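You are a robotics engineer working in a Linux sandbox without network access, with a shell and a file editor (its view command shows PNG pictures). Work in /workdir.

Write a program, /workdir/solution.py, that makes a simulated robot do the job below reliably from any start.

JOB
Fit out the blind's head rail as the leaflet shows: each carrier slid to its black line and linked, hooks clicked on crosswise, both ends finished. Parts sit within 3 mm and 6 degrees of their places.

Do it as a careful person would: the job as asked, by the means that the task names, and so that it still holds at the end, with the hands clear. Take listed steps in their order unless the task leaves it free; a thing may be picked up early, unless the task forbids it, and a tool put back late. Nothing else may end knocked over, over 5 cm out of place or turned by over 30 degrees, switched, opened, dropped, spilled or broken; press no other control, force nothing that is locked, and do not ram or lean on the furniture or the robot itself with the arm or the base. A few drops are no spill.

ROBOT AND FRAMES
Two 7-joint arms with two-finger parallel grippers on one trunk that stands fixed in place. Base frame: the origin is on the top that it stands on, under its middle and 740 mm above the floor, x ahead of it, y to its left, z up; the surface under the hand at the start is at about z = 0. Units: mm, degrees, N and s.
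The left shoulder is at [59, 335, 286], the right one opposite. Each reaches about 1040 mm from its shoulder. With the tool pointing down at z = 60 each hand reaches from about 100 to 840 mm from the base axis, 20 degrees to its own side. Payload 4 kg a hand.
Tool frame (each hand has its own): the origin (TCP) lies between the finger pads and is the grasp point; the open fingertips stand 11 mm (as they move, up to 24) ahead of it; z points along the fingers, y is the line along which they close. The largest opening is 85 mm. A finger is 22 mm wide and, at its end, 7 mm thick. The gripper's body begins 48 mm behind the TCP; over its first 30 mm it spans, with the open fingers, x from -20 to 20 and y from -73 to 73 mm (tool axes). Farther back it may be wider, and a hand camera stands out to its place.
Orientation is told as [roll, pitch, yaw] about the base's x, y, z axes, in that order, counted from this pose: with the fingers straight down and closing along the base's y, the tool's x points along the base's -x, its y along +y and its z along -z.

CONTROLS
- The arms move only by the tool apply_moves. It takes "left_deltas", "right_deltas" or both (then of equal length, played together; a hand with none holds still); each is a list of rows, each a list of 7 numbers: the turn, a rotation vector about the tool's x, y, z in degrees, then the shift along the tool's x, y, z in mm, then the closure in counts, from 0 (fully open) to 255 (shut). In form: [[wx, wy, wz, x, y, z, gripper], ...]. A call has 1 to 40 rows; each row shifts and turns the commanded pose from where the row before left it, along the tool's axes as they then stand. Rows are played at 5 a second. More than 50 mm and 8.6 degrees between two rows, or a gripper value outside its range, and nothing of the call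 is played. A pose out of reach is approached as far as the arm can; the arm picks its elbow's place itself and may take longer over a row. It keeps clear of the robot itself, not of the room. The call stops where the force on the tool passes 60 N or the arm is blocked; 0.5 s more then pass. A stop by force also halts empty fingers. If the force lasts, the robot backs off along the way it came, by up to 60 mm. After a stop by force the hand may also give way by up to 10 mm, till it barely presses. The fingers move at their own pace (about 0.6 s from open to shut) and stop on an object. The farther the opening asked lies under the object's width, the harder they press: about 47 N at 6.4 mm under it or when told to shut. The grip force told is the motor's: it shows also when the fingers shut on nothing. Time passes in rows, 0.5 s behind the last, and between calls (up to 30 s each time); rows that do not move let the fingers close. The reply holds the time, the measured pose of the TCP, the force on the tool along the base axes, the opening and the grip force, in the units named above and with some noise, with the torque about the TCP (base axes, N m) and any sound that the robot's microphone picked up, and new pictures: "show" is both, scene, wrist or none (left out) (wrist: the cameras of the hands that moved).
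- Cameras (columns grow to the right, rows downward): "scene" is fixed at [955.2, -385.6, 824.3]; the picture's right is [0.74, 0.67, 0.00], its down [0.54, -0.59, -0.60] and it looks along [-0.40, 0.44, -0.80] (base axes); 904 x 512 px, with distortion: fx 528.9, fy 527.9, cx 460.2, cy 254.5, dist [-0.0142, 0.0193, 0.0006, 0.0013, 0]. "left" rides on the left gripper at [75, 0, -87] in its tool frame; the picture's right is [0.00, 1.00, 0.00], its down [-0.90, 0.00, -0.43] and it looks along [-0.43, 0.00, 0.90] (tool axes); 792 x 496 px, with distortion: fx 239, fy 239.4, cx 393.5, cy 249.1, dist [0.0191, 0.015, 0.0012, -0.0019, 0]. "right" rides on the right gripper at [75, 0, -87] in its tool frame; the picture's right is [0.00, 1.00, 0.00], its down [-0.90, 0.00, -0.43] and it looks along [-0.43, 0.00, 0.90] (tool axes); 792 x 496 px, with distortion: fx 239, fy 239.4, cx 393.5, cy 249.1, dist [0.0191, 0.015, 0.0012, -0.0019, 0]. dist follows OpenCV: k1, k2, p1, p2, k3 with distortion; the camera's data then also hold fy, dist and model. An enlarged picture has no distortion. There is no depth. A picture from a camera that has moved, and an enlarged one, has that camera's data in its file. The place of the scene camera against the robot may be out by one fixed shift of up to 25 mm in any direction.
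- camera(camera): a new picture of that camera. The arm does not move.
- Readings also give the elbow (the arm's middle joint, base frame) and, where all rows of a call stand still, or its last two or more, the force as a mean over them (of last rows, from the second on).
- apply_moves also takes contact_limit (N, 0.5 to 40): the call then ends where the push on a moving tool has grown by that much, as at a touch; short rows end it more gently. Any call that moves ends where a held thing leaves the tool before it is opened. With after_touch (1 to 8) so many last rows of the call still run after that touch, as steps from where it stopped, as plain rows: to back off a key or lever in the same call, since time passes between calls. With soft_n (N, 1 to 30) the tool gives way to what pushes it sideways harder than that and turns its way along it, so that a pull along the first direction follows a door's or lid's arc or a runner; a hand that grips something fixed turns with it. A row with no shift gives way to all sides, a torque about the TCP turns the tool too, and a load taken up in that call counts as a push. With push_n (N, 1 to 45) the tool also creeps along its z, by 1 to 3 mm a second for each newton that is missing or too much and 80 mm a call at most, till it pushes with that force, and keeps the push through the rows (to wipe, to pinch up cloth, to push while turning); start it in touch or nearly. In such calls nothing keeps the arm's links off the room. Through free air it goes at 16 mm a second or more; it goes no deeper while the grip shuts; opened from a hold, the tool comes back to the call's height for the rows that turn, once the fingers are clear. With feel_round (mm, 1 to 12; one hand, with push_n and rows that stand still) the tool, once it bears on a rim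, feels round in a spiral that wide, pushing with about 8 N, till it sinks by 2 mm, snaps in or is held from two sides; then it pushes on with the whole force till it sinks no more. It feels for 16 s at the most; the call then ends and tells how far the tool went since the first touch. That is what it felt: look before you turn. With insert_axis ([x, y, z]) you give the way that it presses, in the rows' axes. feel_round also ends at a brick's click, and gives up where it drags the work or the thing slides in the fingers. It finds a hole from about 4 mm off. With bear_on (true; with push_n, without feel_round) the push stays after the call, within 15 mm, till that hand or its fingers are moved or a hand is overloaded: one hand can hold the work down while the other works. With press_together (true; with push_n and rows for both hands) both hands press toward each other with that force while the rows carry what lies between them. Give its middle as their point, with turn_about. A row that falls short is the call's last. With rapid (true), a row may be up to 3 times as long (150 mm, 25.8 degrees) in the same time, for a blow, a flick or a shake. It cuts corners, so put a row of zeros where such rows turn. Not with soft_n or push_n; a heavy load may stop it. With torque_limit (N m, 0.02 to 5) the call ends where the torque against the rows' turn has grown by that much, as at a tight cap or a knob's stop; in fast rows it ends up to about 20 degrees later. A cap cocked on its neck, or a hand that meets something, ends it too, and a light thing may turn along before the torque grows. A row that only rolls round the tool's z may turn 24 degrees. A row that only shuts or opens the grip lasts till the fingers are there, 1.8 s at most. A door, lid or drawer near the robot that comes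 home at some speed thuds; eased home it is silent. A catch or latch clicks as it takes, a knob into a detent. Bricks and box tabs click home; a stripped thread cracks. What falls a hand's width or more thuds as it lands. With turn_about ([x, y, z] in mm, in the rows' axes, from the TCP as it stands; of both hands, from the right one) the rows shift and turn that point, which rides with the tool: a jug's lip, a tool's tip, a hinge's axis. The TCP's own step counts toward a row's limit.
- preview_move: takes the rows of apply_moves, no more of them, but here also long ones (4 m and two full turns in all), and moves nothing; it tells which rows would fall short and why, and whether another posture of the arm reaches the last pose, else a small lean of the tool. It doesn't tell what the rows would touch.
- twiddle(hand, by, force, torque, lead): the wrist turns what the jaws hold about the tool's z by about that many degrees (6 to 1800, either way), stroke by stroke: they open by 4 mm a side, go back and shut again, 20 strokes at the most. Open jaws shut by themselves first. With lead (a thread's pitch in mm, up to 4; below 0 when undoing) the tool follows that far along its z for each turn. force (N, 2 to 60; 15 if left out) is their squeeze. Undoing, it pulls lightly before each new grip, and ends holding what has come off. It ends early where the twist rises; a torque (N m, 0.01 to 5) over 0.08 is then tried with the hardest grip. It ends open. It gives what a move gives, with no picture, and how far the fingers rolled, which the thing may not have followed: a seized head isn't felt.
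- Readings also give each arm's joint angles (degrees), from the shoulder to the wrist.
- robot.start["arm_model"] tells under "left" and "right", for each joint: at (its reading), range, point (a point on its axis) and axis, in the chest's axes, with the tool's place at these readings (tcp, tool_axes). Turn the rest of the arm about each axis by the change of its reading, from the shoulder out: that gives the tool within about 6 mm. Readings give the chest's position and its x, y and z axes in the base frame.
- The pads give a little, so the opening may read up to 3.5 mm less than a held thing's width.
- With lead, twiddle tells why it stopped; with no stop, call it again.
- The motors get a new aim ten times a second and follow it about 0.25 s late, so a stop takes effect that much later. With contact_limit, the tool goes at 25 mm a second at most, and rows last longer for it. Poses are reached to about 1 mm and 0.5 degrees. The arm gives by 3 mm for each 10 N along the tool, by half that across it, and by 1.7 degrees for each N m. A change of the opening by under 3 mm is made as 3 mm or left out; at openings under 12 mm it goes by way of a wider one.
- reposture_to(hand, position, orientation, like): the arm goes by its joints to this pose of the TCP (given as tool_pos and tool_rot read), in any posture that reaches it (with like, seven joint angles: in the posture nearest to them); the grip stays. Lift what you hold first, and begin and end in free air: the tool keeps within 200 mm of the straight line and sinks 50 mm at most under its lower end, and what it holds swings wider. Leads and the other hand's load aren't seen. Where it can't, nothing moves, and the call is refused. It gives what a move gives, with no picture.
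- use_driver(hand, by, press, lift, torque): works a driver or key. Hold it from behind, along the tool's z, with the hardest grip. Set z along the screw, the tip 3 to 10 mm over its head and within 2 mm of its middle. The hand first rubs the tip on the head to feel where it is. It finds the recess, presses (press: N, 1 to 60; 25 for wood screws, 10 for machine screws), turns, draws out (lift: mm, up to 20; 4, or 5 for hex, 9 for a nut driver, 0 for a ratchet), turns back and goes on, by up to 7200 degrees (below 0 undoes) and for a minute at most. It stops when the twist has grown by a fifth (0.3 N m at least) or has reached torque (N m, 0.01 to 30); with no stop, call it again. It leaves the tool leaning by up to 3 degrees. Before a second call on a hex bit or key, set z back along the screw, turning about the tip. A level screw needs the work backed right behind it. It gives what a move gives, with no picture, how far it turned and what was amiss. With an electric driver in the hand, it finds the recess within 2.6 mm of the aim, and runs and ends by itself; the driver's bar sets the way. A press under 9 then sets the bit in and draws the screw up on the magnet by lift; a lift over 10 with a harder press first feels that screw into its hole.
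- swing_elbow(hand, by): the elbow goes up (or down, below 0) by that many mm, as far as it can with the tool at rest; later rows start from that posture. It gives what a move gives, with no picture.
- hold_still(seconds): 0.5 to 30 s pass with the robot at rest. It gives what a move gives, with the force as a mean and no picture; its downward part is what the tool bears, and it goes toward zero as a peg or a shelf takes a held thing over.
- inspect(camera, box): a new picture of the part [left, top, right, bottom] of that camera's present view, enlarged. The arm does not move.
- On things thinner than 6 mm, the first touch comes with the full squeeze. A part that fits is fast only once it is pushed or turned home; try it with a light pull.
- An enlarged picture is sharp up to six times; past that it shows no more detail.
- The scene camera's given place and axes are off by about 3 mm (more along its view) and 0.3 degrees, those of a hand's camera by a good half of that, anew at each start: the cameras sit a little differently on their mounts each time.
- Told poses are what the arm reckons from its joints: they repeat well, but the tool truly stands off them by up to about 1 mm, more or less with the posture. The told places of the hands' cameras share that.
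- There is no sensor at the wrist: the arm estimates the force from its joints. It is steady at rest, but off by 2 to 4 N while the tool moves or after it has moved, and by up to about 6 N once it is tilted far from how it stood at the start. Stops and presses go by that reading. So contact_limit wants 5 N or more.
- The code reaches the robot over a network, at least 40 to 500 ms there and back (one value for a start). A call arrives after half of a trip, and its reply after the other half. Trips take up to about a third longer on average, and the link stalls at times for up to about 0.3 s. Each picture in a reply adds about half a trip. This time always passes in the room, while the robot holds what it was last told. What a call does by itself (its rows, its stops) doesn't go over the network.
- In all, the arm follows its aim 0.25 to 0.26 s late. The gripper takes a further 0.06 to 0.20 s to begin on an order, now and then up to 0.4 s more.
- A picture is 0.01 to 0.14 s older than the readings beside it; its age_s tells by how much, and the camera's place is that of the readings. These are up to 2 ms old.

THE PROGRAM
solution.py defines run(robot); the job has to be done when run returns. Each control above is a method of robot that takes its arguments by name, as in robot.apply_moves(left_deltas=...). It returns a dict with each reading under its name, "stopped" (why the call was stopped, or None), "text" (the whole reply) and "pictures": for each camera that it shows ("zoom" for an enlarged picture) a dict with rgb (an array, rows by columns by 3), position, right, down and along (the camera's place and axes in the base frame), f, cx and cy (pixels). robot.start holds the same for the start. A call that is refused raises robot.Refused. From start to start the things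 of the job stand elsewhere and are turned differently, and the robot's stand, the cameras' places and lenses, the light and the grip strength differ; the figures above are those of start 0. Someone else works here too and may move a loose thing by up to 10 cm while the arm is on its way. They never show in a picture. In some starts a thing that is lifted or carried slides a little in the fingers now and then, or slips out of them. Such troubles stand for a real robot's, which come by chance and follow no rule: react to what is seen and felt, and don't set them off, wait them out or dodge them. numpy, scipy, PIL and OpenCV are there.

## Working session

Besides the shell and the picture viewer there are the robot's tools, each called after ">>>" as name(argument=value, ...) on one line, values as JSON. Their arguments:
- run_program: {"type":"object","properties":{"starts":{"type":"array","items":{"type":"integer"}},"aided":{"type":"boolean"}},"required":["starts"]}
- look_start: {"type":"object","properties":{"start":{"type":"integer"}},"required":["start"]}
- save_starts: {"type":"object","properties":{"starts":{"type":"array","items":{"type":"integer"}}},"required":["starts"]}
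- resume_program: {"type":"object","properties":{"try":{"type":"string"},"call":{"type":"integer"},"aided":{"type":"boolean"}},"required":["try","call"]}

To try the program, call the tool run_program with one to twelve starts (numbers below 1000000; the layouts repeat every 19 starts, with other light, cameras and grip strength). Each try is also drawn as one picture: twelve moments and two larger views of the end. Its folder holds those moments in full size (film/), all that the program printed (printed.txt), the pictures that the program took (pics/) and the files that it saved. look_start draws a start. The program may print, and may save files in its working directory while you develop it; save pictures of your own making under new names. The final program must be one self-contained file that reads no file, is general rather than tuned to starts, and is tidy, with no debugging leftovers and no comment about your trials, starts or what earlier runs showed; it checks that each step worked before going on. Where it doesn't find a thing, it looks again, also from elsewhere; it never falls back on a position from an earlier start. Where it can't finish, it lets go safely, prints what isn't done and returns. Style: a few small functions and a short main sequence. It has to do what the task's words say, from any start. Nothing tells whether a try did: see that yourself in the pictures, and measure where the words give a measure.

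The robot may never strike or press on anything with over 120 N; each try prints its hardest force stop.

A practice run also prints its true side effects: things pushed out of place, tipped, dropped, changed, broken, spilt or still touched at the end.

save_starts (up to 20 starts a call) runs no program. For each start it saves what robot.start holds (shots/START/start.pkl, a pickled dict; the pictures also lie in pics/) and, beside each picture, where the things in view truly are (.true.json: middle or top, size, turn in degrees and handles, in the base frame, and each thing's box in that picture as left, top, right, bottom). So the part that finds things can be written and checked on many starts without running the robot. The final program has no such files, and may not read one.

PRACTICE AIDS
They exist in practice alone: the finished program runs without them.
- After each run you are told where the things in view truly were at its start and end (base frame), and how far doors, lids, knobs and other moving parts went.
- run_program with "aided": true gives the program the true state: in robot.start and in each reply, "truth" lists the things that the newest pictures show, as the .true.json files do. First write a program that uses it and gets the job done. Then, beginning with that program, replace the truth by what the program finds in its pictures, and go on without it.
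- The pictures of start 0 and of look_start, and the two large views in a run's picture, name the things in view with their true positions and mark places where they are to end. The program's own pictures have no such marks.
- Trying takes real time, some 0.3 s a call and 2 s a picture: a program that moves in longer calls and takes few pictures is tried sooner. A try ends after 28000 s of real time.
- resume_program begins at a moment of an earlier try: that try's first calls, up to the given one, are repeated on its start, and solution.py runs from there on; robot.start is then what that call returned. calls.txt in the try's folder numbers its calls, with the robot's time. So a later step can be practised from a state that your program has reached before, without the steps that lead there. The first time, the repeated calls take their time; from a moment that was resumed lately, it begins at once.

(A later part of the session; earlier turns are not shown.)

```bash
cd /workdir && cat src/d_scene.py src/e_arm.py src/f_bench.py
```

```text
# ---------------------------------------------------------------- finding things

CELL, BOARD, LEVEL = 2.5, 8., (20, 20, .01, .01, .01, 10)
GRID = np.dstack(np.meshgrid(np.arange(50, 920, CELL), np.arange(-720, 720, CELL), indexing='ij'))


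def colours(view):
    """Masks of the colours of the job, judged against the green of the table."""
    red, green, blue = np.log(cv2.GaussianBlur(view.rgb, (0, 0), 1.2) + np.float32(8)).transpose(2, 0, 1)
    tints = np.dstack([red - blue, green - (red + blue) / 2, green])
    some = tints[::5, ::5].reshape(-1, 3)
    table = np.array([np.percentile(np.r_[some[abs(some[:, 1] - .14) < .05, 0], .1], 20), .13, 4.8])
    for _ in range(4):
        table = np.median(np.vstack([table, some[(abs(some - table) < [.15, .05, .7]).all(1)]]), 0)
    warm, leafy, bright = (tints - table).transpose(2, 0, 1)
    hue = leafy - np.interp(warm, (.2, .35, .5, .7, 1), (-.075, -.03, 0, .02, .04))
    beige = hue > np.median(np.r_[hue[(warm > .3) & (abs(hue) < .05) & (bright > 0)], np.full(9000, -.02)]) + .022
    plain = (leafy < -.065) & (leafy > -.35) & (warm > -.4) & (warm < np.where(bright < -1, .7, .2))
    masks = dict(table=(abs(warm) < .14) & (abs(leafy) < .06) & (bright > -1), wood=(warm > .25) & (leafy > -.1) & ~beige,
                 plain=plain, white=plain & (bright > 0), grey=plain & (abs(bright + .2) < .5), black=plain & (bright < -.4),
                 blue=warm < -.45, red=(leafy < -.35) & (warm > .6), yellow=(leafy > .14) & (warm > .6),
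                 beige=beige & (warm > .15) & (leafy < .14))
    return {name: cv2.morphologyEx(np.uint8(mask), cv2.MORPH_OPEN, np.ones((3, 3))) for name, mask in masks.items()}


def chart(views, masks, z):
    """A map at a height: the share of the views in which each cell lies in the view's mask."""
    found = seen = 0
    for view, mask in zip(views, masks):
        uv = np.float32(view.project(np.insert(GRID, 2, z, axis=2)))
        found = found + cv2.remap(np.float32(mask), uv, None, cv2.INTER_NEAREST)
        seen = seen + cv2.remap(np.ones(mask.shape, np.float32), uv, None, cv2.INTER_NEAREST)
    return found / np.maximum(seen, 1)


def patches(mask, least):
    """The places of the cells in each patch of a map that covers at least so many square mm, largest first."""
    _, labels, stats, _ = cv2.connectedComponentsWithStats(np.uint8(mask))
    areas = stats[1:, cv2.CC_STAT_AREA] * CELL ** 2
    return [np.float32(GRID[labels == i + 1]) for i in np.argsort(-areas) if areas[i] > least]


def placings(image, fields):
    """Level poses, one for each heading and best first, whose weighted fields gather the most of a map."""
    x, y = np.meshgrid(*[np.arange(-240, 241, 2 * CELL)] * 2, indexing='ij')
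    pattern = np.float32(sum(w * ((x0 <= x) & (x <= x1) & (y0 <= abs(y)) & (abs(y) <= y1)) for x0, x1, y0, y1, w in fields))
    image, results = cv2.blur(np.float32(image), (2, 2))[::2, ::2], []
    for heading in np.arange(0, 360, 1.5):
        turned = cv2.warpAffine(pattern, cv2.getRotationMatrix2D((48, 48), heading, 1), pattern.shape)
        sums = cv2.filter2D(image, -1, turned, borderType=cv2.BORDER_CONSTANT)
        results.append((sums.max(), shift(*GRID[::2, ::2].reshape(-1, 2)[sums.argmax()]) @ turn(heading * Z)))
    return [T for _, T in sorted(results, key=lambda r: -r[0])]


def silhouette(view, things, margin):
    """The pixels that placed shapes cover, with a margin in mm."""
    mask = np.zeros(view.rgb.shape[:2], np.uint8)
    for shape, T in things:
        rim = int(1 + 2 * margin * min(view.pixels_per_mm(moved(T, shape.middle)), 10))
        for solid in shape.solids:
            outline = cv2.convexHull(np.int32(np.clip(view.project(moved(T, solid)), -9999, 9999)))
            cv2.polylines(cv2.fillConvexPoly(mask, outline, 1), [outline], True, 1, rim)
    return mask


def identify(shape, poses, views, spans, grain, reaches, breadth):
    """Fits of a part, each a pose and a score: the likeliest of the poses are also tried at a tilt."""
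    poses = search(shape, poses, views, spans, 2.)[:breadth]
    tilts = [turn(a * X + b * Y + c * Z) for a, b, c in itertools.product((-16, 0, 16), (-16, 0, 16), (-7, 7))]
    for T in list(poses):
        middle = shift(*moved(T, shape.middle))
        poses += search(shape, [middle @ tilt @ inv(middle) @ T for tilt in tilts], views, (6, 6, 6), grain)[:1]
    return [fit(shape, T, views, reaches) for T in poses]


def find_rail(views, whites, greens, former):
    """Two white lips with a block at one end, amid the green; its former poses are tried too."""
    fields = [(-215, 215, 10, 20, 1), (-215, -181, 0, 10, 1), (-215, 215, 25, 35, -.5),
              (-235, -218, 0, 20, -1), (218, 235, 10, 20, -1)]
    T = placings(chart(views, whites, 26) - chart(views, greens, 26), fields)[0]
    poses = [T @ turn(a * Z) @ shift(-LENGTH / 2) for a in (-1, 0, 1, 179, 180, 181)] + former
    return locate(RAIL, poses, views, (10, 10, 0), 1.5, 4, reaches=(4, 3, 2, 1.4), slack=LEVEL)


def find_leaflet(views, plains, greens):
    """A wide colourless field with a straight front edge."""
    fields = [(-100, 0, 0, 210, .3), (3, 15, 0, 225, -2), (-30, 0, 213, 240, -2)]
    T = placings(chart(views, plains, 0) - chart(views, greens, 0), fields)[0]
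    return fit(LEAFLET, T, views, (8, 5, 3), LEVEL)


def find_table(views, greens):
    """A map of how far each cell lies inside the table's edge."""
    cells = np.vstack(patches(cv2.erode(np.uint8(chart(views, greens, 0) > .7), np.ones((5, 5))), 6000))
    outline = np.int32((cv2.convexHull(cells) - GRID[0, 0])[..., ::-1] / CELL)
    inside = cv2.fillConvexPoly(np.zeros(GRID.shape[:2], np.uint8), outline, 1)
    return CELL * cv2.distanceTransform(cv2.dilate(inside, np.ones((3, 3))), cv2.DIST_L2, 5)


def find_boards(views, woods, table):
    """The placed shapes of the boards that lie on the table."""
    cells = cv2.erode(np.uint8((chart(views, woods, BOARD) > .6) & (table > 3)), np.ones((2, 2)))
    outlines = map(cv2.minAreaRect, patches(cv2.morphologyEx(cells, cv2.MORPH_CLOSE, np.ones((9, 9))), 8000))
    return [(Shape([box(-a / 2 - 2, a / 2 + 2, -b / 2 - 2, b / 2 + 2, -9, BOARD)], step=4), shift(*at) @ turn(yaw * Z))
            for at, (a, b), yaw in outlines]


# ---------------------------------------------------------------- the arms

DOWN, CRUISE, ALOFT, PARKED = pose(axes=np.diag([-1., 1, -1])), 112., 335., np.array([310., 630, 230])
OPENINGS, COUNTS = (0, 4.4, 15.2, 28.4, 45.2, 58.4, 72.4, 85.2), (255, 240, 210, 170, 120, 80, 40, 0)


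class Trouble(Exception):
    """A step did not work out."""


class OutOfReach(Trouble):
    """An arm fell short of a pose."""


def require(condition, otherwise):
    if not condition:
        raise Trouble(otherwise)


def upright_tool(at, yaw=0.):
    return shift(*at) @ turn(yaw * Z) @ DOWN


class Arm:
    """One arm with its gripper and camera.

    T is the measured tool pose, aim the commanded one, and grasp the tool's pose in the axes of its load."""

    def __init__(self, robot, side):
        self.robot, self.side, self.sign = robot, side, 1 if side == 'left' else -1
        self.counts, self.snapped = 0, False
        self.read(robot.start)
        self.aim, self.load, self.grasp, self.calibrated = self.T, None, None, False
        self.lens = robot.start['pictures'][side]
        axes = Rotation.from_matrix(np.c_[self.lens['right'], self.lens['down'], self.lens['along']]).as_matrix()
        self.mount = inv(self.T) @ pose(self.lens['position'], axes)
        model = robot.start['arm_model'][side]
        joints = np.array(model['point']) + robot.start['chest position']
        self.shoulder = joints[1]
        self.upper, self.fore = norm(joints[3] - joints[1]), norm(joints[5] - joints[3])
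        self.length = norm(np.array(model['tcp']) - model['point'][5])

    def read(self, reply):
        axes = Rotation.from_euler('xyz', reply[self.side + '_tool_rot'], degrees=True).as_matrix()
        self.T = pose(reply[self.side + '_tool_pos'], axes) @ DOWN
        self.force, self.elbow = np.array(reply[self.side + '_contact_force']), reply[self.side + '_elbow']
        self.width, self.joints = reply[self.side + '_width'], reply[self.side + '_joint angles']
        self.snapped |= 'snap' in reply['text']

    @property
    def held(self):
        """The placed shape of the load."""
        return self.load.part.kind.shape, self.T @ inv(self.grasp)

    def links(self, T):
        """Elbow and wrist, from the shoulder, for tool poses with the elbow up."""
        wrist = T[..., :3, 3] - self.length * T[..., :3, 2] - self.shoulder
        reach, ahead = norm(wrist)[..., None], unit(wrist)
        cos = np.clip((reach ** 2 + self.upper ** 2 - self.fore ** 2) / (2 * reach * self.upper), -1, 1)
        return self.upper * (cos * ahead + np.sqrt(1 - cos ** 2) * unit(Z - ahead * ahead[..., 2:])), wrist

    def posture(self, T):
        """The wrist's distance from the shoulder, its bend, and its twist (0 with the camera outward)."""
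        elbow, wrist = self.links(T)
        x, y, z = np.moveaxis(np.einsum('...ij,...i->...j', T[..., :3, :3], unit(wrist - elbow)), -1, 0)
        return norm(wrist), np.degrees(np.arccos(np.clip(z, -1, 1))), np.degrees(np.arctan2(-y, x))

    def room(self, T):
        """How far hand and wrist stay, seen from above, from the other arm where it is parked."""
        base = abs(self.shoulder[:2])
        ends = np.array([T[..., :2, 3], T[..., :2, 3] - self.length * T[..., :2, 2]]) * [1, -self.sign] - base
        other = PARKED[:2] - base
        return norm(ends - np.clip(ends @ other / (other @ other), 0, 1)[..., None] * other).min(0)

    def strain(self, T):
        """How near tool poses come to the arm's limits; infinite beyond them."""
        (reach, bend, twist), room = self.posture(T), self.room(T)
        excess = [(reach - 660) / 40, (420 - reach) / 60, (45 - bend) / 12, (bend - 95) / 12, (280 - room) / 30]
        allowed = (280 < reach) & (reach < 720) & (15 < bend) & (bend < 110) & (abs(twist) < 158) & (room > 180)
        return np.where(allowed, (np.maximum(excess, 0) ** 2).sum(0) + (twist / 135) ** 4, np.inf)

    def route(self, goal, height):
        """Poses that lead up to a height and round the shoulder, without overtwisting, to above a goal."""
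        ends, way = [], []
        for T in (self.aim, goal):
            T = shift(z=max(height - T[2, 3], 0)) @ T
            x, y, z = T[:3, 3] - self.shoulder
            ends.append(np.r_[np.arctan2(y, x), np.hypot(x, y), z, self.posture(T)[2], T[:3, 2]])
        ends[0][3] += 360 * round((self.sign * self.joints[6] - ends[0][3]) / 360)
        distance, degrees = norm((goal - self.aim)[:3, 3]), abs(ends[1][3] - ends[0][3])
        for share in np.linspace(0, 1, 2 + int(max(distance / 80, degrees / 25, mismatch(self.aim, goal)[1] / 25))):
            bearing, radius, z, twist, *axis = ends[0] + share * (ends[1] - ends[0])
            axis = unit(axis - Z * np.sin(share * np.pi) * norm(ends[1][4:] - ends[0][4:]))
            x = unit(np.cross(Y, axis))
            T = pose(self.shoulder + [radius * np.cos(bearing), radius * np.sin(bearing), z], np.c_[x, np.cross(axis, x), axis])
            wrist = self.links(T)[1]
            T[:3, 3] += unit(wrist) * np.clip(norm(wrist), 280, 722) - wrist
            way.append(T @ turn((twist - self.posture(T)[2]) * Z))
        return way

    def rows(self, way, step=45.):
        """Rows that lead from the commanded pose through the poses of a way, and then stand still."""
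        rows, last = [], self.aim
        for goal in way:
            count = int(np.ceil(max(norm((goal - last)[:3, 3]) / step, norm(turn_between(last, goal)) / 8.4) - 1e-4))
            stages = [last] + [blend(last, goal, (i + 1) / count) for i in range(count)]
            rows += [[*map(float, np.r_[turn_between(A, B), (inv(A) @ B)[:3, 3]]), self.counts]
                     for A, B in zip(stages, stages[1:])]
            last = goal
        return rows + [[0] * 6 + [self.counts]]

    def move(self, *way, step=45., **options):
        """Goes through the poses; returns why it was stopped, or None."""
        rows, stopped, short = self.rows(way, step), None, False
        while rows and not stopped and not short:
            reply = self.robot.apply_moves(**{self.side + '_deltas': rows[:40]}, **options)
            rows, stopped, short = rows[40:], reply['stopped'], 'out of reach' in reply['text']
            self.read(reply)
        free = all(mismatch(way[-1], self.T) < 1.5) and norm(self.force) < 7
        self.aim = self.T if stopped or short else blend(way[-1], self.T, .25 * free)
        if self.load and self.width < 1:
            self.load = None
            self.set_fingers(10)
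            raise Trouble(f'the {self.side} hand lost its part')
        return stopped

    def go(self, *way, **options):
        """Goes through poses in free air, and makes sure that it got there."""
        stopped = self.move(*way, **options)
        off = mismatch(way[-1], self.T)
        self.aim = blend(self.aim, self.T, .8 * any(off >= 1.5))
        require(not stopped, f'the {self.side} arm was {stopped}')
        if any(off > (8, 5)):
            raise OutOfReach(f'the {self.side} arm fell short')

    def unwind(self):
        """Rises, and goes by its joints to a plain posture high over the table."""
        self.move(self.route(self.aim, ALOFT)[0])
        at = [590, 220 * self.sign, ALOFT]
        self.read(self.robot.reposture_to(hand=self.side, position=at, orientation=[0, 0, 180],
                                          like=[10, 30, 0, 60, 0, 90, 0]))
        self.aim = self.T

    def touch(self, goal, limit=8):
        """Goes slowly toward a pose, as far as it can without pressing; returns how far it stays off."""
        if self.move(goal, contact_limit=limit) and mismatch(goal, self.T)[0] > 2:
            self.move(goal, contact_limit=limit + 3)
        return mismatch(goal, self.T)[0]

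    def creep(self, *way):
        for goal in way:
            require(self.touch(goal, 10) < 3.5, f'the {self.side} hand met something')

    def set_fingers(self, opening):
        self.counts = int(round(np.interp(opening, OPENINGS, COUNTS)))
        self.read(self.robot.apply_moves(**{self.side + '_deltas': self.rows([])}))

    def photo(self, points, zoom=6.):
        """An enlarged view that just holds the points."""
        p = moved(inv(self.T @ self.mount), np.reshape(points, (-1, 3)))
        uv = p[:, :2] / np.maximum(p[:, 2:], 1) * self.lens['f'] + [self.lens['cx'], self.lens['cy']]
        size = np.array(self.lens['rgb'].shape[1::-1], float)
        half = size / 2 * np.clip((np.ptp(uv, axis=0) / size).max(), 1 / zoom, .95)
        mid = np.clip((uv.min(0) + uv.max(0)) / 2, half, size - half)
        corners = [int(v) for v in np.r_[mid - half, mid + half]]
        picture = self.robot.inspect(camera=self.side, box=corners)['pictures']['zoom']
        return View(picture, self.T @ self.mount).behind([(hand(round(self.width), False), self.T)])

    def calibrate(self):
        """Finds where the camera truly sits, from a picture of the finger pads."""
        self.set_fingers(50)
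        shape = pads(50.3)
        view = self.photo(moved(self.T, box(-11, 11, -36, 36, -25, 30)))
        view.pose, view.blockers = self.mount, []
        T, score = locate(shape, [shift(*(k * self.mount[:3, 2])) for k in range(-8, 9, 2)], [view], (6, 6, 0), .3, 9,
                          reaches=(1.2, .7, .4, .3), slack=(5, 5, 5, .01, .01, .01))
        if score > .6:
            self.mount, self.calibrated = inv(T) @ self.mount, True


# ---------------------------------------------------------------- what lies where

class Part:
    """A loose part: its kind, its pose and the arms that have seen it from close by."""

    def __init__(self, kind, T):
        self.kind, self.T, self.seen_by = kind, T, set()

    @property
    def middle(self):
        return moved(self.T, self.kind.shape.middle)


class Bench:
    """All that is known of the work place. fitted holds the pose in the rail of each step's part."""

    def __init__(self, robot):
        self.arms = [Arm(robot, side) for side in ('left', 'right')]
        self.busy, self.unsure, self.setbacks, self.tries, self.missed = self.arms[1], True, 0, 0, set()
        self.rail = self.leaflet = self.table = None
        self.boards, self.loose, self.fitted = [], [], {}

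    def assembly(self, without=None):
        """The placed shapes of the rail and of the parts in it."""
        parts = [(SEATS[step][0].shape, self.rail @ T) for step, T in self.fitted.items() if step != without]
        return [(RAIL, self.rail)] + parts

    def whim(self, count):
        """Extra costs that grow with each failed try at a step, so that the next try goes another way."""
        return np.random.default_rng(self.setbacks).random(count) * self.tries

    def others(self, part=None):
        return [(p.kind.shape, p.T) for p in self.loose if p is not part]

    def resting(self, kind, point):
        """Poses of a part that lies at a point, on the table or a board, or on the rail if that is near."""
        on_rail = RAIL.distance(moved(inv(self.rail), [[*point[:2], 20]]))[0] < 20
        return [shift(*point[:2], z) @ T for z in (4, 22, 38)[:1 + 2 * on_rail] for T in kind.lying(15)]

    def sunk(self, shape, T):
        """Whether a placed shape reaches into the table or a board, as no real part can."""
        corners = moved(T, shape.corners)
        depths = [-board.distance(moved(inv(U), corners)).min() for board, U in self.boards]
        return corners[:, 2].min() < -3 or max(depths, default=0) > 6

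    def take_stock(self, views):
        """Finds the table, the boards, the leaflet, the rail and the loose parts in views from above."""
        found = [colours(view) for view in views]
        masks = {name: [c[name] for c in found] for name in found[0]}
        leaflet, score = find_leaflet(views, masks['plain'], masks['table'])
        require(score > .45, 'the leaflet was not found')
        self.leaflet, self.table = leaflet, find_table(views, masks['table'])
        self.boards = find_boards(views, masks['wood'], self.table)
        views = [view.behind([(LEAFLET, self.leaflet)]) for view in views]
        former = [] if self.rail is None else [self.rail]
        rail, score = find_rail([view.behind(self.assembly()[1:]) for view in views], masks['white'], masks['table'], former)
        require(score > .3, 'the rail was not found')
        self.rail, self.loose = rail, []
        for kind in (CARRIER, STOP, LINK, EYE, PLUG, HOOK):
            count = sum(k is kind and step not in self.fitted for step, (k, _) in enumerate(SEATS))
            known = self.assembly() + self.others() + [(LEAFLET, self.leaflet)]
            spots = [mask * (1 - silhouette(view, known, 3)) for view, mask in zip(views, masks[kind.colour])]
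            self.loose += self.find_parts(kind, count, views, spots) if count else []

    def find_parts(self, kind, count, views, masks):
        """Fits a kind's shape to the strongest spots of its colour; returns the best fits."""
        x, y, _ = moved(inv(self.leaflet), np.insert(GRID, 2, 0, axis=2)).transpose(2, 0, 1)
        allowed, results = (self.table > 5) & ((x > -10) | (abs(y) > 280)), []
        for _ in range(count + 4):
            spots = [weight * cv2.GaussianBlur(chart(views, masks, z), (0, 0), kind.shape.radius / 4 / CELL)
                     for z, weight in ((kind.shape.middle[2], 1), (48, .7))]
            spots = np.max(spots, 0) * allowed
            if spots.max() < (.15 if len(results) < count else .3):
                break
            point = np.r_[GRID.reshape(-1, 2)[spots.argmax()], 10]
            allowed &= norm(GRID - point[:2]) > 10
            central = sorted(zip(views, masks), key=lambda pair: -pair[0].off_middle(point))
            near = {tuple(v.eye // 50): v.within(mask) for v, mask in central if v.shows(point[None], 10)[0]}
            near = sorted(near.values(), key=lambda view: norm(view.eye - point))[:3]
            if near:
                poses = self.resting(kind, point)
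                T, score = best(identify(kind.shape, poses, near, (14, 14, 6), 2., (4, 3, 2, 1.4), 5))
                if score > .3:
                    bodies = [silhouette(view, [(kind.shape, T)], 0) for view in views]
                    filled = sum((b & m).sum() for b, m in zip(bodies, masks)) / sum(b.sum() for b in bodies)
                    results.append((T, score * filled))
                    masks = [mask * (1 - silhouette(view, [(kind.shape, T)], 3)) for view, mask in zip(views, masks)]
        return [Part(kind, kind.settled(T)) for T, _ in sorted(results, key=lambda result: -result[1])[:count]]

    def headroom(self, arm, tools):
        """How far an arm stays from the leaflet at tool poses, beyond what is needed."""
        elbow, wrist = arm.links(np.array(tools))
        bones = arm.shoulder + np.vstack([*np.linspace(elbow / 4, elbow, 6), *np.linspace(elbow, wrist, 6)])
        return min(*(gap(hand(50), tool, LEAFLET, self.leaflet) - 8 for tool in tools),
                   LEAFLET.distance(moved(inv(self.leaflet), bones)).min() - 85)

    def spots(self, kind, part=None):
        """Free, level places to set a part down, each with its room, well spread and roomiest first."""
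        points = np.insert(GRID[::8, ::8].reshape(-1, 2), 2, 4, axis=1)
        room = np.minimum(self.table[::8, ::8].ravel() - 35, 110)
        for shape, T in self.boards:
            edge = (abs(moved(inv(T), points)) - shape.corners.max(0))[:, :2].max(1)
            room, points[:, 2] = np.minimum(room, abs(edge) + 15), np.where(edge < 0, BOARD + 4, points[:, 2])
        for shape, T in self.others(part) + [(RAIL, self.rail), (LANE, self.rail)]:
            room = np.minimum(room, shape.distance(moved(inv(T), points)))
        x, y, _ = moved(inv(self.leaflet), points).T
        room = np.minimum(room, np.maximum(x - 30, abs(y) - 260))
        room[np.min([norm(points - arm.shoulder * [1, 1, 0]) for arm in self.arms], 0) > 680] = 0
        spots = []
        while room.max() > kind.shape.radius + 20:
            spots.append((points[room.argmax()] - 4 * Z, room.max()))
            room[norm(points - spots[-1][0]) < 95] = 0
        return spots
```

```bash
cd /workdir && cat src/g_plan.py src/h_moves.py
```

```text
# ---------------------------------------------------------------- choosing grips

SPARE = 9.
Grip = collections.namedtuple('Grip', 'T width cost')
Move = collections.namedtuple('Move', 'cost part arm grip goal final')


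@functools.cache
def grips(kind):
    """The ways to hold a part, as tool poses in its axes; the first two are those that it is fitted with."""
    found = []
    for rank, (axis, width, middle) in enumerate(kind.handles):
        places = [(0, kind.depth, 0)] * (rank == 0)
        for tilt, depth, aside in places + list(itertools.product(range(0, 360, 15), (2.5, 5, 9), (0, -6, 6))):
            z = turn(tilt * axis)[:3, :3] @ (X if axis[2] else -Z)
            T = pose(middle, np.c_[np.cross(axis, z), axis, z]) @ shift(aside, 0, depth - tip_length(width))
            if all(gap(hand(round(width + spare), False), T, kind.shape, np.eye(4)) > .7 for spare in (3, SPARE)):
                cost = .12 * rank + 2.5 / depth + abs(aside) / 25 if found else 0
                found += [Grip(T, width, cost), Grip(T @ turn(180 * Z), width, cost)]
    return found


@functools.cache
def extremes(kind):
    """The corners of the hand in the part's axes, for each grip."""
    return np.array([np.insert(moved(g.T, hand(round(g.width)).corners), 3, 1, axis=1) for g in grips(kind)])


def reach_costs(bench, kind, poses, floors):
    """For each arm, pose and grip: the cost of holding the part there, by posture and by room above the floor."""
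    rows, which = np.unique((poses[:, 2] - np.outer(floors, (0, 0, 0, 1))).round(2), axis=0, return_inverse=True)
    lowest = (extremes(kind) @ rows.T).min(1).T[which.ravel()]
    n, g = np.nonzero(lowest > 1.3)
    tools = np.float32(poses)[n] @ np.float32([grip.T for grip in grips(kind)])[g]
    costs = np.full((2, *lowest.shape), np.inf, np.float32)
    for cost, arm in zip(costs, bench.arms):
        cost[n, g] = .6 * arm.strain(tools) + 2 * (1 + tools[:, 2, 2]) ** 2 + .3 * np.maximum(3 - lowest[n, g], 0)
    return costs


def hand_gaps(things, tool, width):
    """How near the open hand comes to each thing on its way in to a tool pose."""
    shape = hand(round(width + SPARE))
    return np.array([min(gap(shape, tool @ shift(z=-back), *thing) for back in (0, 15, 30)) for thing in things])


def crowding(bench, arm, part, tool, width):
    """The cost of the hand's nearness to the other things at a tool pose."""
    things = bench.others(part) + bench.assembly() + [(shape, shift(z=-1) @ T) for shape, T in bench.boards]
    least = min(hand_gaps(things, tool, width).min(), bench.headroom(arm, [tool]))
    return .4 * max(4 - least, 0) + (least < .8) * (12 - 4 * least)


def plan(bench, parts, goals=()):
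    """The first move on the cheapest way of one of the parts to a goal, or without goals to a free place.

    The way may lead over free places, where the part is taken anew, by either arm or by another grip."""
    kind = parts[0].kind
    spots = bench.spots(kind, parts[0] if len(parts) == 1 else None)
    lying, holds, first = kind.lying(30, kind.steady), grips(kind), len(parts) + len(goals)
    poses = np.array([p.T for p in parts] + list(goals) + [shift(*at) @ T for at, _ in spots for T in lying])
    near = np.mean([p.middle for p in parts], 0)
    tolls = np.r_[np.zeros(first), np.repeat([2.5 + norm(at - near) / 600 - room / 110 for at, room in spots], len(lying))]
    costs = reach_costs(bench, kind, poses, np.r_[np.zeros(first), np.repeat([at[2] for at, _ in spots], len(lying))])
    costs[:, len(parts):first, 2:] = np.inf
    for n, g in itertools.product(range(len(parts), first), (0, 1)):
        if kind in SLIDERS and (poses[n] @ holds[g].T)[:3, 0] @ bench.rail[:3, 0] > 0:
            costs[:, n, g] = np.inf
    grip_costs = np.float32([g.cost for g in holds] + bench.whim(len(holds)))
    switch = np.array([.8 * (arm is not bench.busy) for arm in bench.arms])
    ends = np.full(len(poses), np.inf, np.float32)
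    ends[len(parts):first] = 0
    if not len(goals):
        ends[first:] = tolls[first:] + 1.5 * (poses[first:, 2, 2] < .99)
    checked = set()
    while True:
        values = ends.copy()
        for _ in range(4 if len(goals) else 1):
            onward = (costs + values[:, None]).min(1) + grip_costs
            reached = values.copy()
            values[first:] = np.minimum(values, (costs + onward[:, None]).min((0, 2)) + tolls)[first:]
        totals = costs[:, :len(parts)] + onward[:, None] + switch[:, None, None]
        a, p, g = np.unravel_index(totals.argmin(), totals.shape)
        if np.isinf(totals.min()):
            return None
        n = (costs[a, :, g] + reached).argmin()
        b, h = np.unravel_index((costs[:, n] + onward).argmin(), onward.shape)
        new = {(a, p, g), (a, n, g), *[(b, n, h)] * bool(n >= first and len(goals))} - checked
        if not new:
            return Move(totals.min(), parts[p], bench.arms[a], holds[g], poses[n], n < first)
        checked |= new
        for a, n, g in new:
            arm, tool = bench.arms[a], poses[n] @ holds[g].T
            if len(parts) <= n < first:
                costs[a, n, g] += max(-bench.headroom(arm, [tool]), 0)
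            else:
                costs[a, n, g] += crowding(bench, arm, parts[p], tool, holds[g].width)


# ---------------------------------------------------------------- moving and looking

FLAT = 9, 9, .3, .01, .01, .01


def cruise(bench, arm, goal, height):
    """Goes to a pose by the lowest way, from a height up, that clears the leaflet."""
    ways = [arm.route(goal, z) for z in np.linspace(height, ALOFT, 5)]
    way = ways[-1] if bench.leaflet is None else max(ways, key=lambda way: min(bench.headroom(arm, way), 0))
    arm.go(*way, goal)


def travel(bench, arm, goal):
    """Takes an arm over all things to a pose, once the other has made way; the last way down is slow."""
    if arm is not bench.busy:
        park(bench)
        bench.busy = arm
    height = CRUISE + 32 * bool(arm.load)
    above = shift(z=max(height - goal[2, 3], 0)) @ goal
    if abs(arm.joints[2]) > 75:
        arm.unwind()
    try:
        cruise(bench, arm, above, height)
    except OutOfReach:
        arm.unwind()
        cruise(bench, arm, above, height)
    if goal[2, 3] < height:
        arm.creep(goal)


def park(bench):
    arm = bench.busy
    travel(bench, arm, upright_tool(PARKED * [1, arm.sign, 1], 180 + 50 * arm.sign))


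def easiest(bench, options):
    """Which of the options (arm, tool poses, extra cost) is best to reach."""
    costs = [extra + arm.strain(np.array(tools)).mean() + .2 * max(-bench.headroom(arm, tools), 0)
             + .8 * (arm is not bench.busy) for arm, tools, extra in options]
    require(np.isfinite(min(costs)), 'a place is out of reach')
    return np.argmin(costs + bench.whim(len(costs)) / 2)


def survey(bench):
    """Looks over the whole table; after a setback, from other places."""
    aside = np.random.default_rng(bench.setbacks).uniform(-1, 1, 2) * (15, 60) * bool(bench.setbacks)
    views = []
    for arm in bench.arms:
        for x in (590, 305):
            travel(bench, arm, upright_tool([x + aside[0], (220 + aside[1]) * arm.sign, ALOFT], 180))
            if not arm.calibrated:
                arm.calibrate()
            arm.set_fingers(85.2)
            views += [arm.photo(box(x - 180, x + 235, y0 * arm.sign, y1 * arm.sign, 0, 0))
                      for y0, y1 in ((80, 560), (-330, 50))]
        arm.unwind()
        require(arm.calibrated, f'the {arm.side} camera did not find its fingers')
    bench.take_stock(views)


def recognise(bench, part, views, thorough):
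    """The pose and score of a loose part in close views; if need be, it is tried every way up."""
    shape = part.kind.shape
    tried = functools.partial(identify, shape, views=views, grain=1., reaches=(3, 2, 1.2, .7, .4), breadth=8)

    def likeliest():
        return best((part.kind.settled(T), score * (not bench.sunk(shape, T))) for T, score in results)

    results = [fit(shape, part.T, views), *tried(bench.resting(part.kind, part.middle), spans=(18, 18, 6))]
    results += [fit(shape, shift(z=z) @ best(results)[0], views) for z in (-6, -3, 3, 6)]
    if thorough and likeliest()[1] < .58:
        turns = Rotation.random(800, random_state=bench.setbacks).as_matrix()
        results += tried([pose(part.middle, R) @ shift(*-shape.middle) for R in turns], spans=(16, 16, 16))
    return likeliest()


def look_closely(bench, arms, part):
    """Finds just how a part and its neighbours lie, from two sides."""
    pair = [upright_tool([30, 55 * s, 105]) for s in SIDES]
    options = [(arm, [shift(*part.middle) @ turn(yaw * Z) @ turn(lean * Y) @ T for T in pair], abs(lean) / 15)
               for arm in arms for yaw in range(0, 360, 30) for lean in (0, -20, 20)]
    arm, tools, _ = options[easiest(bench, options)]
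    views = []
    for tool in sorted(tools, key=lambda T: mismatch(T, arm.T)[0]):
        travel(bench, arm, tool)
        views.append(arm.photo(part.middle + box(-55, 55, -55, 55, 0, 0)).behind([(RAIL, bench.rail)]))
    T, score = recognise(bench, part, views, True)
    require(score > .42, f'the {part.kind.name} is not where it was')
    part.T = T
    part.seen_by.add(arm)
    for other in bench.loose:
        if other is not part and norm(other.middle - part.middle) < 65:
            T, score = recognise(bench, other, views, False)
            other.T = T if score > .5 and gap(other.kind.shape, T, part.kind.shape, part.T) > -2 else other.T


def track_rail(bench, view):
    """Sets the rail's pose right by its edges and black lines in a close view; it may have been pushed along."""
    view, slack = view.behind(bench.assembly()[1:]), (20, 20, .01, .01, .01, 1)
    rail, _ = best(fit(RAIL, bench.rail @ shift(y=y), [view], (3, 2, 1.2, .7), slack) for y in range(-12, 13, 4))
    poses = [rail @ shift(x) for x in np.arange(-58, 18, .5)]
    rail, score = locate(RAIL.across(), poses, [view], (0, 0, 0), .5, 3, reaches=(1, .6), slack=(9, *[.01] * 5))
    require(score > .25, 'the lines on the rail do not show')
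    rail, score = fit(RAIL, rail, [view], (1.2, .7, .4), slack)
    require(score > .4, 'the rail is not where it was')
    bench.rail = rail


def track_part(bench, view, step, span, slack=(9, .3, .1, .01, .01, .01)):
    """The pose in the rail of a fitted part that is sought so far along it in a close view, or None."""
    shape, view = SEATS[step][0].shape, view.behind(bench.assembly(step))
    poses = [bench.rail @ shift(x) @ bench.fitted[step] for x in np.arange(-span, span, .6)]
    top = shape.points[shape.points[:, 2] > shape.middle[2]]
    shown = np.array([view.shows(moved(T, top)).mean() for T in poses])
    poses = list(itertools.compress(poses, shown >= .4 * shown.max()))
    T, score = locate(shape, poses, [view], (0, 0, 0), .6, 4, reaches=(1.8, 1.2, .7, .4), slack=slack)
    return inv(bench.rail) @ T if score > (.36 if shape is PLUG.shape else .42) else None


def track_load(arm, view):
    """Sets the grasp right; the part may have slid or swung between the pads."""
    (shape, T), axes = arm.held, abs(arm.grasp[:3, :3])
    T, score = fit(shape, T, [view], slack=np.r_[axes @ (.8, .5, .5), axes @ (.3, .5, .3)])
    swung = [arm.T @ shift(z=z) @ turn(a * Y, 20 * Z) @ inv(arm.grasp) for a in range(-24, 25, 6) for z in (0, 4)]
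    slid = locate(shape, swung, [view], (8, 8, 0), .7, slack=np.r_[axes @ (5, .5, 5), axes @ (.3, 9, .3)])
    T, score = best([(T, score + .08), slid])
    require(score > .4 and all(mismatch(inv(T) @ arm.T, arm.grasp) < (7, 12)), 'the part sits askew in the fingers')
    arm.grasp = inv(T) @ arm.T
```

```bash
cd /workdir && cat src/i_steps.py; cat dbg.py lg.py rp.py
```

```text
# ---------------------------------------------------------------- taking parts

def pick_up(bench, move):
    arm, tool = move.arm, move.part.T @ move.grip.T
    arm.set_fingers(move.grip.width + SPARE)
    travel(bench, arm, tool @ shift(z=-30))
    arm.creep(tool)
    close_on(move)
    arm.grasp = move.grip.T


def close_on(move):
    arm, width = move.arm, move.grip.width
    arm.set_fingers(0)
    arm.load = move
    if not .5 * width - 1 < arm.width < width + 2.5:
        let_go(arm)
        raise Trouble(f'the {move.part.kind.name} did not come between the fingers')


def let_go(arm):
    """Opens a little and draws the fingers back."""
    arm.set_fingers(min(max(arm.width, arm.load.grip.width) + SPARE, 85))
    arm.load = None
    arm.go(arm.aim @ shift(z=-8), arm.aim @ shift(z=-30), step=12)


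def set_down(bench, move, place):
    """Sets the held part on the table or a board."""
    arm, tool = move.arm, place @ move.grip.T
    travel(bench, arm, shift(z=22) @ tool)
    arm.touch(shift(z=-.4) @ tool)
    move.part.T = place
    let_go(arm)


def prepare(bench, parts, goals=()):
    """Plans a move and looks at its part, until the plan rests on a close look."""
    for part in parts:
        part.seen_by.clear()
    while True:
        move = plan(bench, parts, goals)
        if move is None:
            unseen = [part for part in parts if not part.seen_by]
            require(unseen, f'no way was found to take the {parts[0].kind.name}')
            look_closely(bench, bench.arms, unseen[0])
        elif move.arm in move.part.seen_by:
            return move
        else:
            look_closely(bench, [move.arm], move.part)


def in_the_way(bench, move):
    """The loose parts that the hand would run into on a move's way in."""
    others = [part for part in bench.loose if part is not move.part]
    gaps = hand_gaps(bench.others(move.part), move.part.T @ move.grip.T, move.grip.width)
    return [part for part, room in zip(others, gaps) if room < 0]


def fetch(bench, kind, place):
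    """Takes a part so that it can be brought to a place in the rail's axes; first clears the way to the rail."""
    for _ in range(10):
        strays = [part for part in bench.loose if gap(LANE, bench.rail, part.kind.shape, part.T) < 0]
        parts = [part for part in strays or bench.loose if part.kind is kind]
        require(parts or strays, f'no {kind.name} was found')
        goals = [bench.rail @ place @ twin for twin in kind.twins]
        move = prepare(bench, parts, goals) if parts and len(strays) < 2 else prepare(bench, strays[:1])
        for blocker in in_the_way(bench, move)[:1]:
            move = min(move, prepare(bench, [blocker]), key=lambda m: len(in_the_way(bench, m)))
        pick_up(bench, move)
        if move.final:
            move.arm.grasp = inv(bench.rail @ place) @ move.goal @ move.grip.T
            return move.arm
        set_down(bench, move, move.goal)
    raise Trouble(f'the {kind.name} could not be taken')


def hand_over(bench, arm, step, T):
    """Leaves the held part in the rail."""
    bench.loose.remove(arm.load.part)
    bench.fitted[step] = T
    let_go(arm)


# ---------------------------------------------------------------- carriers, stop and plug

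MOUTH = box(LENGTH - 62, LENGTH + 40, -30, 30, 15, 45)


def stand_up(bench, arm, x):
    """Stands the load on the table in line with the rail and takes it anew, so that it is truly upright."""
    tool = bench.rail @ shift(x) @ arm.grasp
    arm.touch(tool)
    arm.set_fingers(arm.load.grip.width + SPARE)
    if mismatch(tool, arm.T)[0] > 1:
        arm.creep(tool)
    close_on(arm.load)
    arm.grasp = shift(z=(arm.T - tool)[2, 3]) @ arm.grasp


def look_at_mouth(bench, arm):
    """Finds the rail's open end and the upright load; returns how far along the rail the load is."""
    view = arm.photo(moved(bench.rail, MOUTH))
    track_rail(bench, view.behind([arm.held]))
    shape, T = arm.held
    T, score = locate(shape, [T], [view.behind(bench.assembly())], (6, 6, 0), .7, slack=FLAT)
    if score > .4:
        arm.grasp = shift(*(inv(T) @ arm.T - arm.grasp)[:2, 3]) @ arm.grasp
    return (inv(bench.rail) @ arm.held[1])[0, 3]


def guide_in(bench, arm, flush, end, height):
    """Tries the load in the open end, where its nose is flush at some x; goes on unless the rail gives way."""
    arm.creep(bench.rail @ shift(flush + 16, 0, height) @ arm.grasp)
    look_at_mouth(bench, arm)
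    for goal in (flush - 11, end, end):
        arm.move(bench.rail @ shift(goal, 0, height) @ arm.grasp, contact_limit=14)
        x = look_at_mouth(bench, arm)
        if x < end + 4 or x > flush - 5:
            break
    return x < end + 4


def slide_in(bench, step):
    """Brings a carrier, the stop or the plug to the rail's open end and guides it in."""
    kind, seat = SEATS[step]
    flush = LENGTH - kind.shape.corners[:, 0].min()
    arm = fetch(bench, kind, shift(flush + 16))
    travel(bench, arm, bench.rail @ shift(flush + 16, 0, 25) @ arm.grasp)
    track_rail(bench, arm.photo(moved(bench.rail, MOUTH)).behind([arm.held]))
    try:
        for rise in (.6, .3, .9, .6):
            stand_up(bench, arm, flush + 16)
            if guide_in(bench, arm, flush, max(flush - 36, seat[0, 3] + (kind is PLUG)), seat[2, 3] + rise):
                return
            arm.creep(bench.rail @ shift(flush + 16, 0, seat[2, 3] + rise) @ arm.grasp)
        raise Trouble(f'the {kind.name} does not go into the rail')
    finally:
        x = (inv(bench.rail) @ arm.T @ inv(arm.grasp))[0, 3]
        if arm.load and x < flush - 2:
            hand_over(bench, arm, step, shift(x, 0, seat[2, 3]))


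def find_slider(bench, arm, step):
    """How far along the rail a part in it is; the latest, if missed twice, counts as loose again."""
    for span in (8, 62):
        region = box(-52 - span, 47 + span, -28, 28, 20, 50)
        view = arm.photo(moved(bench.rail @ shift(bench.fitted[step][0, 3]), region))
        track_rail(bench, view)
        T = track_part(bench, view, step, span)
        if T is not None:
            bench.fitted[step][0, 3] = T[0, 3]
            return T[0, 3]
    if step in bench.missed and step == max(bench.fitted):
        del bench.fitted[step]
    bench.missed ^= {step}
    raise Trouble(f'the {SEATS[step][0].name} is not where it was put')


def push_home(bench, step):
    """Pushes a part along the rail to its place with the shut fingers, a stretch at a time."""
    kind, seat = SEATS[step]
    reach, goal, x = kind.shape.corners[:, 0].max() + 11, seat[0, 3], bench.fitted[step][0, 3]

    def pusher(at, lean, rise=0.):
        tip = shift(at + reach, 0, (6 if kind is PLUG else 22 + abs(lean) / 4) + rise)
        return bench.rail @ tip @ turn(lean * X) @ upright_tool(tip_length(0) * Z)

    options = list(itertools.product(bench.arms, (0, -12, 12)))
    arm, lean = options[easiest(bench, [(a, [pusher(x, b), pusher(goal, b)], abs(b) / 5) for a, b in options])]
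    travel(bench, arm, pusher(x + 6, lean, 40))
    arm.set_fingers(0)
    for _ in range(12):
        x = find_slider(bench, arm, step)
        if x < goal + (.6 if kind is PLUG else 1.2):
            break
        end = max(x - 56, goal + 4) if x > goal + 12 else goal - (kind is PLUG)
        if arm.T[2, 3] > pusher(x, lean, 5)[2, 3]:
            arm.creep(pusher(x + 6, lean, 40), pusher(x + 6, lean))
        arm.move(pusher(x + 6, lean), pusher(end, lean), contact_limit=15)
        bench.fitted[step][0, 3] = min(x, end + (inv(bench.rail) @ (arm.T - pusher(end, lean)))[0, 3])
    arm.go(*(bench.rail @ shift(5, 0, z) @ inv(bench.rail) @ arm.aim for z in (0, 25)))
    require(x < goal + 2.5, f'the {kind.name} is not at its place')


def put_in(bench, step):
    if step not in bench.fitted:
        slide_in(bench, step)
    push_home(bench, step)


def true_up(bench, step):
    """Looks at a carrier or the stop once more; if it has crept away, takes it by its neck or hook and shifts it."""
    top = max(other for other in bench.fitted if SEATS[other][1][0, 3] == SEATS[step][1][0, 3])
    kind, seat = SEATS[top]
    options = list(itertools.product(bench.arms, grips(kind)[:2]))
    arm, grip = options[easiest(bench, [(a, [bench.rail @ seat @ g.T], 0) for a, g in options])]

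    def holder(off, rise=0.):
        return bench.rail @ shift(off, 0, rise) @ seat @ grip.T

    travel(bench, arm, holder(0, 32))
    arm.set_fingers(grip.width + SPARE)
    for _ in range(5):
        off = find_slider(bench, arm, top) - seat[0, 3]
        if abs(off) < 1.3:
            return
        arm.creep(holder(off, 32), holder(off))
        arm.set_fingers(0)
        arm.move(holder(0), contact_limit=12)
        bench.fitted[step][0, 3] = bench.fitted[top][0, 3] = seat[0, 3]
        arm.set_fingers(grip.width + SPARE)
        arm.go(holder(0, 32), step=12)
    require(abs(off) < 2.4, f'the {SEATS[step][0].name} does not stay at its place')


# ---------------------------------------------------------------- links, hooks and eye

def press_home(arm, tool, deepest):
    """Presses ever harder, by aiming under a tool pose, till a snap is heard; returns whether the load is home."""
    for depth in range(4, deepest + 1, 3):
        if arm.snapped or arm.move(shift(z=-depth) @ tool, step=4):
            break
    height = (arm.T - tool)[2, 3]
    arm.move(shift(z=height - .5) @ tool, step=4)
    return arm.snapped or height < 1.7


def pins(bench, view, step):
    """Where a link, a hook or the eye has to go; a hook goes to where its carrier truly stands."""
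    kind, seat = SEATS[step]
    if kind is not HOOK:
        return seat
    carrier = track_part(bench, view, abs(LINES - seat[0, 3]).argmin(), 8)
    require(carrier is not None, 'a carrier is not at its line')
    return shift(*carrier[:2, 3], seat[2, 3])


def put_on(bench, step):
    """Sets a link, a hook or the eye onto its pins and presses it home."""
    if step in bench.fitted:
        return
    kind, seat = SEATS[step]
    arm = fetch(bench, kind, seat)
    region = moved(bench.rail @ seat, box(-48, 48, -28, 28, -20, 55))
    travel(bench, arm, bench.rail @ seat @ shift(z=32) @ arm.grasp)
    for aside in ((0, 0), (0, 0), (0, 1.3), (0, -1.3), (1.3, 0), (-1.3, 0)):
        view = arm.photo(region)
        track_load(arm, view)
        track_rail(bench, view.behind([arm.held]))
        place = pins(bench, view.behind([arm.held]), step)
        tool, arm.snapped = bench.rail @ shift(*aside) @ place @ arm.grasp, False
        arm.creep(shift(z=17) @ tool)
        if arm.touch(shift(z=1) @ tool) < 3.6 and press_home(arm, tool, {HOOK: 22, EYE: 13, LINK: 4}[kind]):
            hand_over(bench, arm, step, place.copy())
            return check_seat(bench, arm.photo(region), step)
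        arm.go(shift(z=32) @ tool, step=10)
    raise Trouble(f'the {kind.name} does not go onto its pin')


def check_seat(bench, view, step):
    """Makes sure that a part stayed on its pins; a hook has snapped fast."""
    kind, seat = SEATS[step]
    track_rail(bench, view)
    T = track_part(bench, view, step, 5, (9, 9, .5, 2, 2, 9))
    if kind is not HOOK and (T is None or any(mismatch(T, seat) > (3, 6))):
        del bench.fitted[step]
        raise Trouble(f'the {kind.name} did not stay on its pins')


# ---------------------------------------------------------------- the job

def make_safe(bench):
    """Puts back what the hand still holds."""
    if bench.busy.load:
        set_down(bench, bench.busy.load, bench.busy.load.part.T)


def persist(bench, action, step, tries):
    """Does one step, with a new look over the table after each setback; returns whether it worked."""
    for bench.tries in range(tries):
        try:
            if bench.unsure:
                make_safe(bench)
                survey(bench)
                bench.unsure = False
            action(bench, step)
            return True
        except (Trouble, bench.busy.robot.Refused) as trouble:
            print(f'Part {step + 1} ({SEATS[step][0].name}): {trouble}.')
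            bench.setbacks, bench.unsure = bench.setbacks + 1, True
    return False


def run(robot):
    bench, doubts = Bench(robot), []
    for action, steps, checks in ((put_in, range(7), []), (put_on, range(7, 17), [(push_home, 6)])):
        if not all(persist(bench, action, step, 6) for step in steps):
            break
        checks += [(true_up, step) for step in range(5, -1, -1)]
        doubts = [step for check, step in checks if not persist(bench, check, step, 2)]
    for action in (make_safe, park):
        with contextlib.suppress(Trouble, robot.Refused):
            action(bench)
    undone = [f'{kind.name} (part {step + 1})' for step, (kind, _) in enumerate(SEATS)
              if step not in bench.fitted or step in doubts]
    print('Not done or not sure: ' + ', '.join(undone) if undone else 'The head rail is fitted out.')


# ======== debugging (dev builds only)
import time as _time, os as _os, pickle as _pickle, traceback as _tb
np.set_printoptions(precision=1, suppress=True, linewidth=200)
_log = open('log.txt', 'w'); _n = [0]; _calls = [0]; _depth = [0]; _B = [None]; _text = ['']
def L(*a): print(f'[{_calls[0]}]', *a, file=_log, flush=True)
def rel(A, B): return np.r_[(inv(A) @ B)[:3, 3], turn_between(A, B)]
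_names = {id(k.shape): k.name.split()[-1] for k in (CARRIER, STOP, PLUG, LINK, HOOK, EYE)}; _names[id(RAIL)] = 'rail'
def _save(tag, views, items):
    ims = []
    for view in views:
        im = (255 * (view.rgb / 255.) ** .7).astype(np.uint8)
        for shape, T in items:
            for u in view.edges(shape, T)[1]: cv2.circle(im, (int(u[0] * 16), int(u[1] * 16)), 16, (0, 255, 255), -1, cv2.LINE_AA, 4)
        ims.append(cv2.resize(im, (792, 496)))
    _n[0] += 1
    cv2.imwrite(f'v{_n[0]:03d}_{_calls[0]}_{tag}.jpg', np.hstack(ims)[..., ::-1], [cv2.IMWRITE_JPEG_QUALITY, 85])
def _wrap(name, after):
    f = globals()[name]
    def g(*a, **k):
        _depth[0] += 1
        try: r = f(*a, **k)
        finally: _depth[0] -= 1
        if not _depth[0]: after(r, *a, **k)
        return r
    globals()[name] = g
def _fitlog(r, shape, T, views, *a, **k):
    if shape is RAIL and a and a[0][0] == 3: return
    if shape.corners is RAIL.corners and shape is not RAIL: return L('    lines', round(r[1], 2))
    T0 = T[len(T) // 2] if isinstance(T, list) else T
    if shape is RAIL: T0 = _B[0].rail
    L('    fit', _names.get(id(shape)), round(r[1], 2), rel(T0, r[0]), *(['in rail', (inv(_B[0].rail) @ r[0])[:3, 3]] if _B[0] and shape is not RAIL and id(shape) in _names else []))
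    if id(shape) in _names and len(views) == 1: _save(_names[id(shape)], views, [(shape, r[0])])
_wrap('fit', _fitlog); _wrap('locate', _fitlog); _wrap('identify', lambda *a, **k: 0)
def _reclog(r, bench, part, views, thorough):
    L('    seen' if thorough else '      neighbour', part.kind.name, round(r[1], 2), moved(r[0], part.kind.shape.middle), 'was', part.middle, 'tilt', round(angle(r[0][:3, 2], Z)), 'low', round(moved(r[0], part.kind.shape.corners)[:, 2].min(), 1))
    if thorough: _save('look', views, [(part.kind.shape, r[0])])
_wrap('recognise', _reclog)
_stock = Bench.take_stock
def _take_stock(self, views):
    _depth[0] += 1; _B[0] = self
    try: _stock(self, views)
    finally:
        _depth[0] -= 1
        _pickle.dump(dict(survey=[dict(jpg=cv2.imencode('.jpg', v.rgb, [cv2.IMWRITE_JPEG_QUALITY, 97])[1], pose=v.pose, f=v.f, centre=v.centre) for v in views]), open(f'survey{_calls[0]}.pkl', 'wb'))
    L('stock', self.rail[:2, 3], [(p.kind.name.split()[-1][:2], *map(int, p.middle)) for p in self.loose])
Bench.take_stock = _take_stock
_move = Arm.move
def _m(self, *way, **o):
    r = _move(self, *way, **o)
    heard = [l[:90] for l in _text[0].split('\n') if 'heard' in l or 'out of reach' in l]
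    L('        ', self.side[0], self.T[:3, 3], 'e', (self.T - way[-1])[:3, 3], round(mismatch(self.T, way[-1])[1], 1), 'F', self.force, 'w', self.width, 'p', np.round(self.posture(self.T)).astype(int), f'J{np.round(self.joints).astype(int)}' if abs(self.joints[2]) > 60 else '', *heard, ('STOP ' + r.split('): ')[-1][:44]) if r else '')
    return r
Arm.move = _m
_ph = Arm.photo
def _p(self, *a, **k):
    v = _ph(self, *a, **k)
    with open('poses.txt', 'a') as f: print(_calls[0], self.side, self.width, *self.T.ravel(), *v.pose.ravel(), file=f)
    return v
Arm.photo = _p
_sf = Arm.set_fingers
def _s(self, o): _sf(self, o); L('         fingers', round(o, 1), self.width, self.force)
Arm.set_fingers = _s
_plan = plan
def plan(bench, parts, goals=()):
    t = _time.process_time(); m = _plan(bench, parts, goals)
    if m: L('  plan', m.part.kind.name, m.part.middle, m.arm.side, 'cost', round(float(m.cost), 1), 'w', m.grip.width, 'tilt', round(angle((m.part.T @ m.grip.T)[:3, 2], -Z)), '->', 'FINAL' if m.final else m.goal[:3, 3], round(angle((m.goal @ m.grip.T)[:3, 2], -Z)), 'crowd', round(crowding(bench, m.arm, m.part, m.part.T @ m.grip.T, m.grip.width), 1), f'{_time.process_time() - t:.1f}s')
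    else: L('  no plan')
    return m
def _announce(name):
    f = globals()[name]
    def g(bench, *a):
        L(name.upper(), *[x for x in a if isinstance(x, int)])
        if name in ('put_in', 'put_on', 'true_up', 'survey'): _pickle.dump(_state(bench), open(f'state{_calls[0]}.pkl', 'wb'))
        try: return f(bench, *a)
        except Trouble as e: (name in ('put_in', 'put_on', 'true_up', 'survey', 'make_safe')) and L('TROUBLE', name, e); raise
    globals()[name] = g
def _state(b):
    return dict(rail=b.rail, leaflet=b.leaflet, table=None if b.table is None else np.uint8(np.minimum(b.table, 255)), boards=[(s.solids, T) for s, T in b.boards], loose=[(p.kind.name, p.T) for p in b.loose], fitted=dict(b.fitted), busy=b.arms.index(b.busy), setbacks=b.setbacks,
                arms=[{k: v for k, v in a.__dict__.items() if k not in ('robot', 'load', 'lens', 'text')} for a in b.arms])
for _x in ('put_in', 'put_on', 'true_up', 'survey', 'push_home', 'make_safe', 'stand_up', 'check_seat'): _announce(_x)
class _Counted:
    def __init__(self, robot): self._r = robot
    def __getattr__(self, name):
        v = getattr(self._r, name)
        if name in ('start', 'Refused'): return v
        def g(**k):
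            _calls[0] += 1; r = v(**k); _text[0] = r['text']
            if name == 'reposture_to': L('UNWIND')
            return r
        return g
_run = _main = run
def run(robot):
    try: _run(_Counted(robot))
    except Exception: L(_tb.format_exc()); print(_tb.format_exc()[-600:])
import sys,re
run,a,b=sys.argv[1],int(sys.argv[2]),int(sys.argv[3]); pat=sys.argv[4] if len(sys.argv)>4 else ''
import glob
for l in open(glob.glob(f'runs/*{run}/log.txt')[-1]):
    m=re.match(r'\[(\d+)\]',l)
    if m and a<=int(m.group(1))<=b and re.search(pat,l):
        l=re.sub(r'\s+',' ',l).replace('[ ','[').replace(' ]',']').replace('-0. ','0 ').replace('-0.]','0]').replace('. ',' ').replace('.]',']')
        print(l[:150])
from off import *
def state(run,n=None):
    fs=sorted(glob.glob(f'runs/{run}/state*.pkl'),key=lambda f:int(f.split('state')[-1][:-4])); fs=[f for f in fs if n is None or int(f.split('state')[-1][:-4])<=n]
    d=pickle.load(open(fs[-1],'rb')); s=int(run.split('start')[1]); r=Rb(); r.start=pickle.load(open(f'shots/{s%19}/start.pkl','rb')); b=Bench(r)
    b.rail,b.leaflet,b.table,b.fitted,b.setbacks=d['rail'],d['leaflet'],d['table'],d['fitted'],d['setbacks']
    b.boards=[(Shape(x,step=4),T) for x,T in d['boards']]; b.loose=[Part(KINDS[k],T) for k,T in d['loose']]; b.busy=b.arms[d['busy']]
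    for a,x in zip(b.arms,d['arms']): a.__dict__.update(x)
    return b
def surveyed(run,n): return [mkview(x) for x in pickle.load(open(f'runs/{run}/survey{n}.pkl','rb'))['survey']]
def zoom(run,call,arm):
    calls=[int(l.split()[0]) for l in open(f'runs/{run}/calls.txt') if 'inspect' in l]
    files=sorted(glob.glob(f'runs/{run}/pics/*_zoom.json'),key=lambda f:int(os.path.basename(f).split('_')[0]))
    f=files[calls.index(call)-len(calls)]; j=json.load(open(f)); j['rgb']=np.array(Image.open(f[:-4]+'png').convert('RGB'))
    w=[l.split() for l in open(f'runs/{run}/poses.txt') if l.startswith(f'{call} ')][0]; assert w[1]==arm.side
    arm.width=float(w[2]); arm.T,P=np.array(w[3:],float).reshape(2,4,4)
    return View(j,P).behind([(hand(round(arm.width),False),arm.T)])
```

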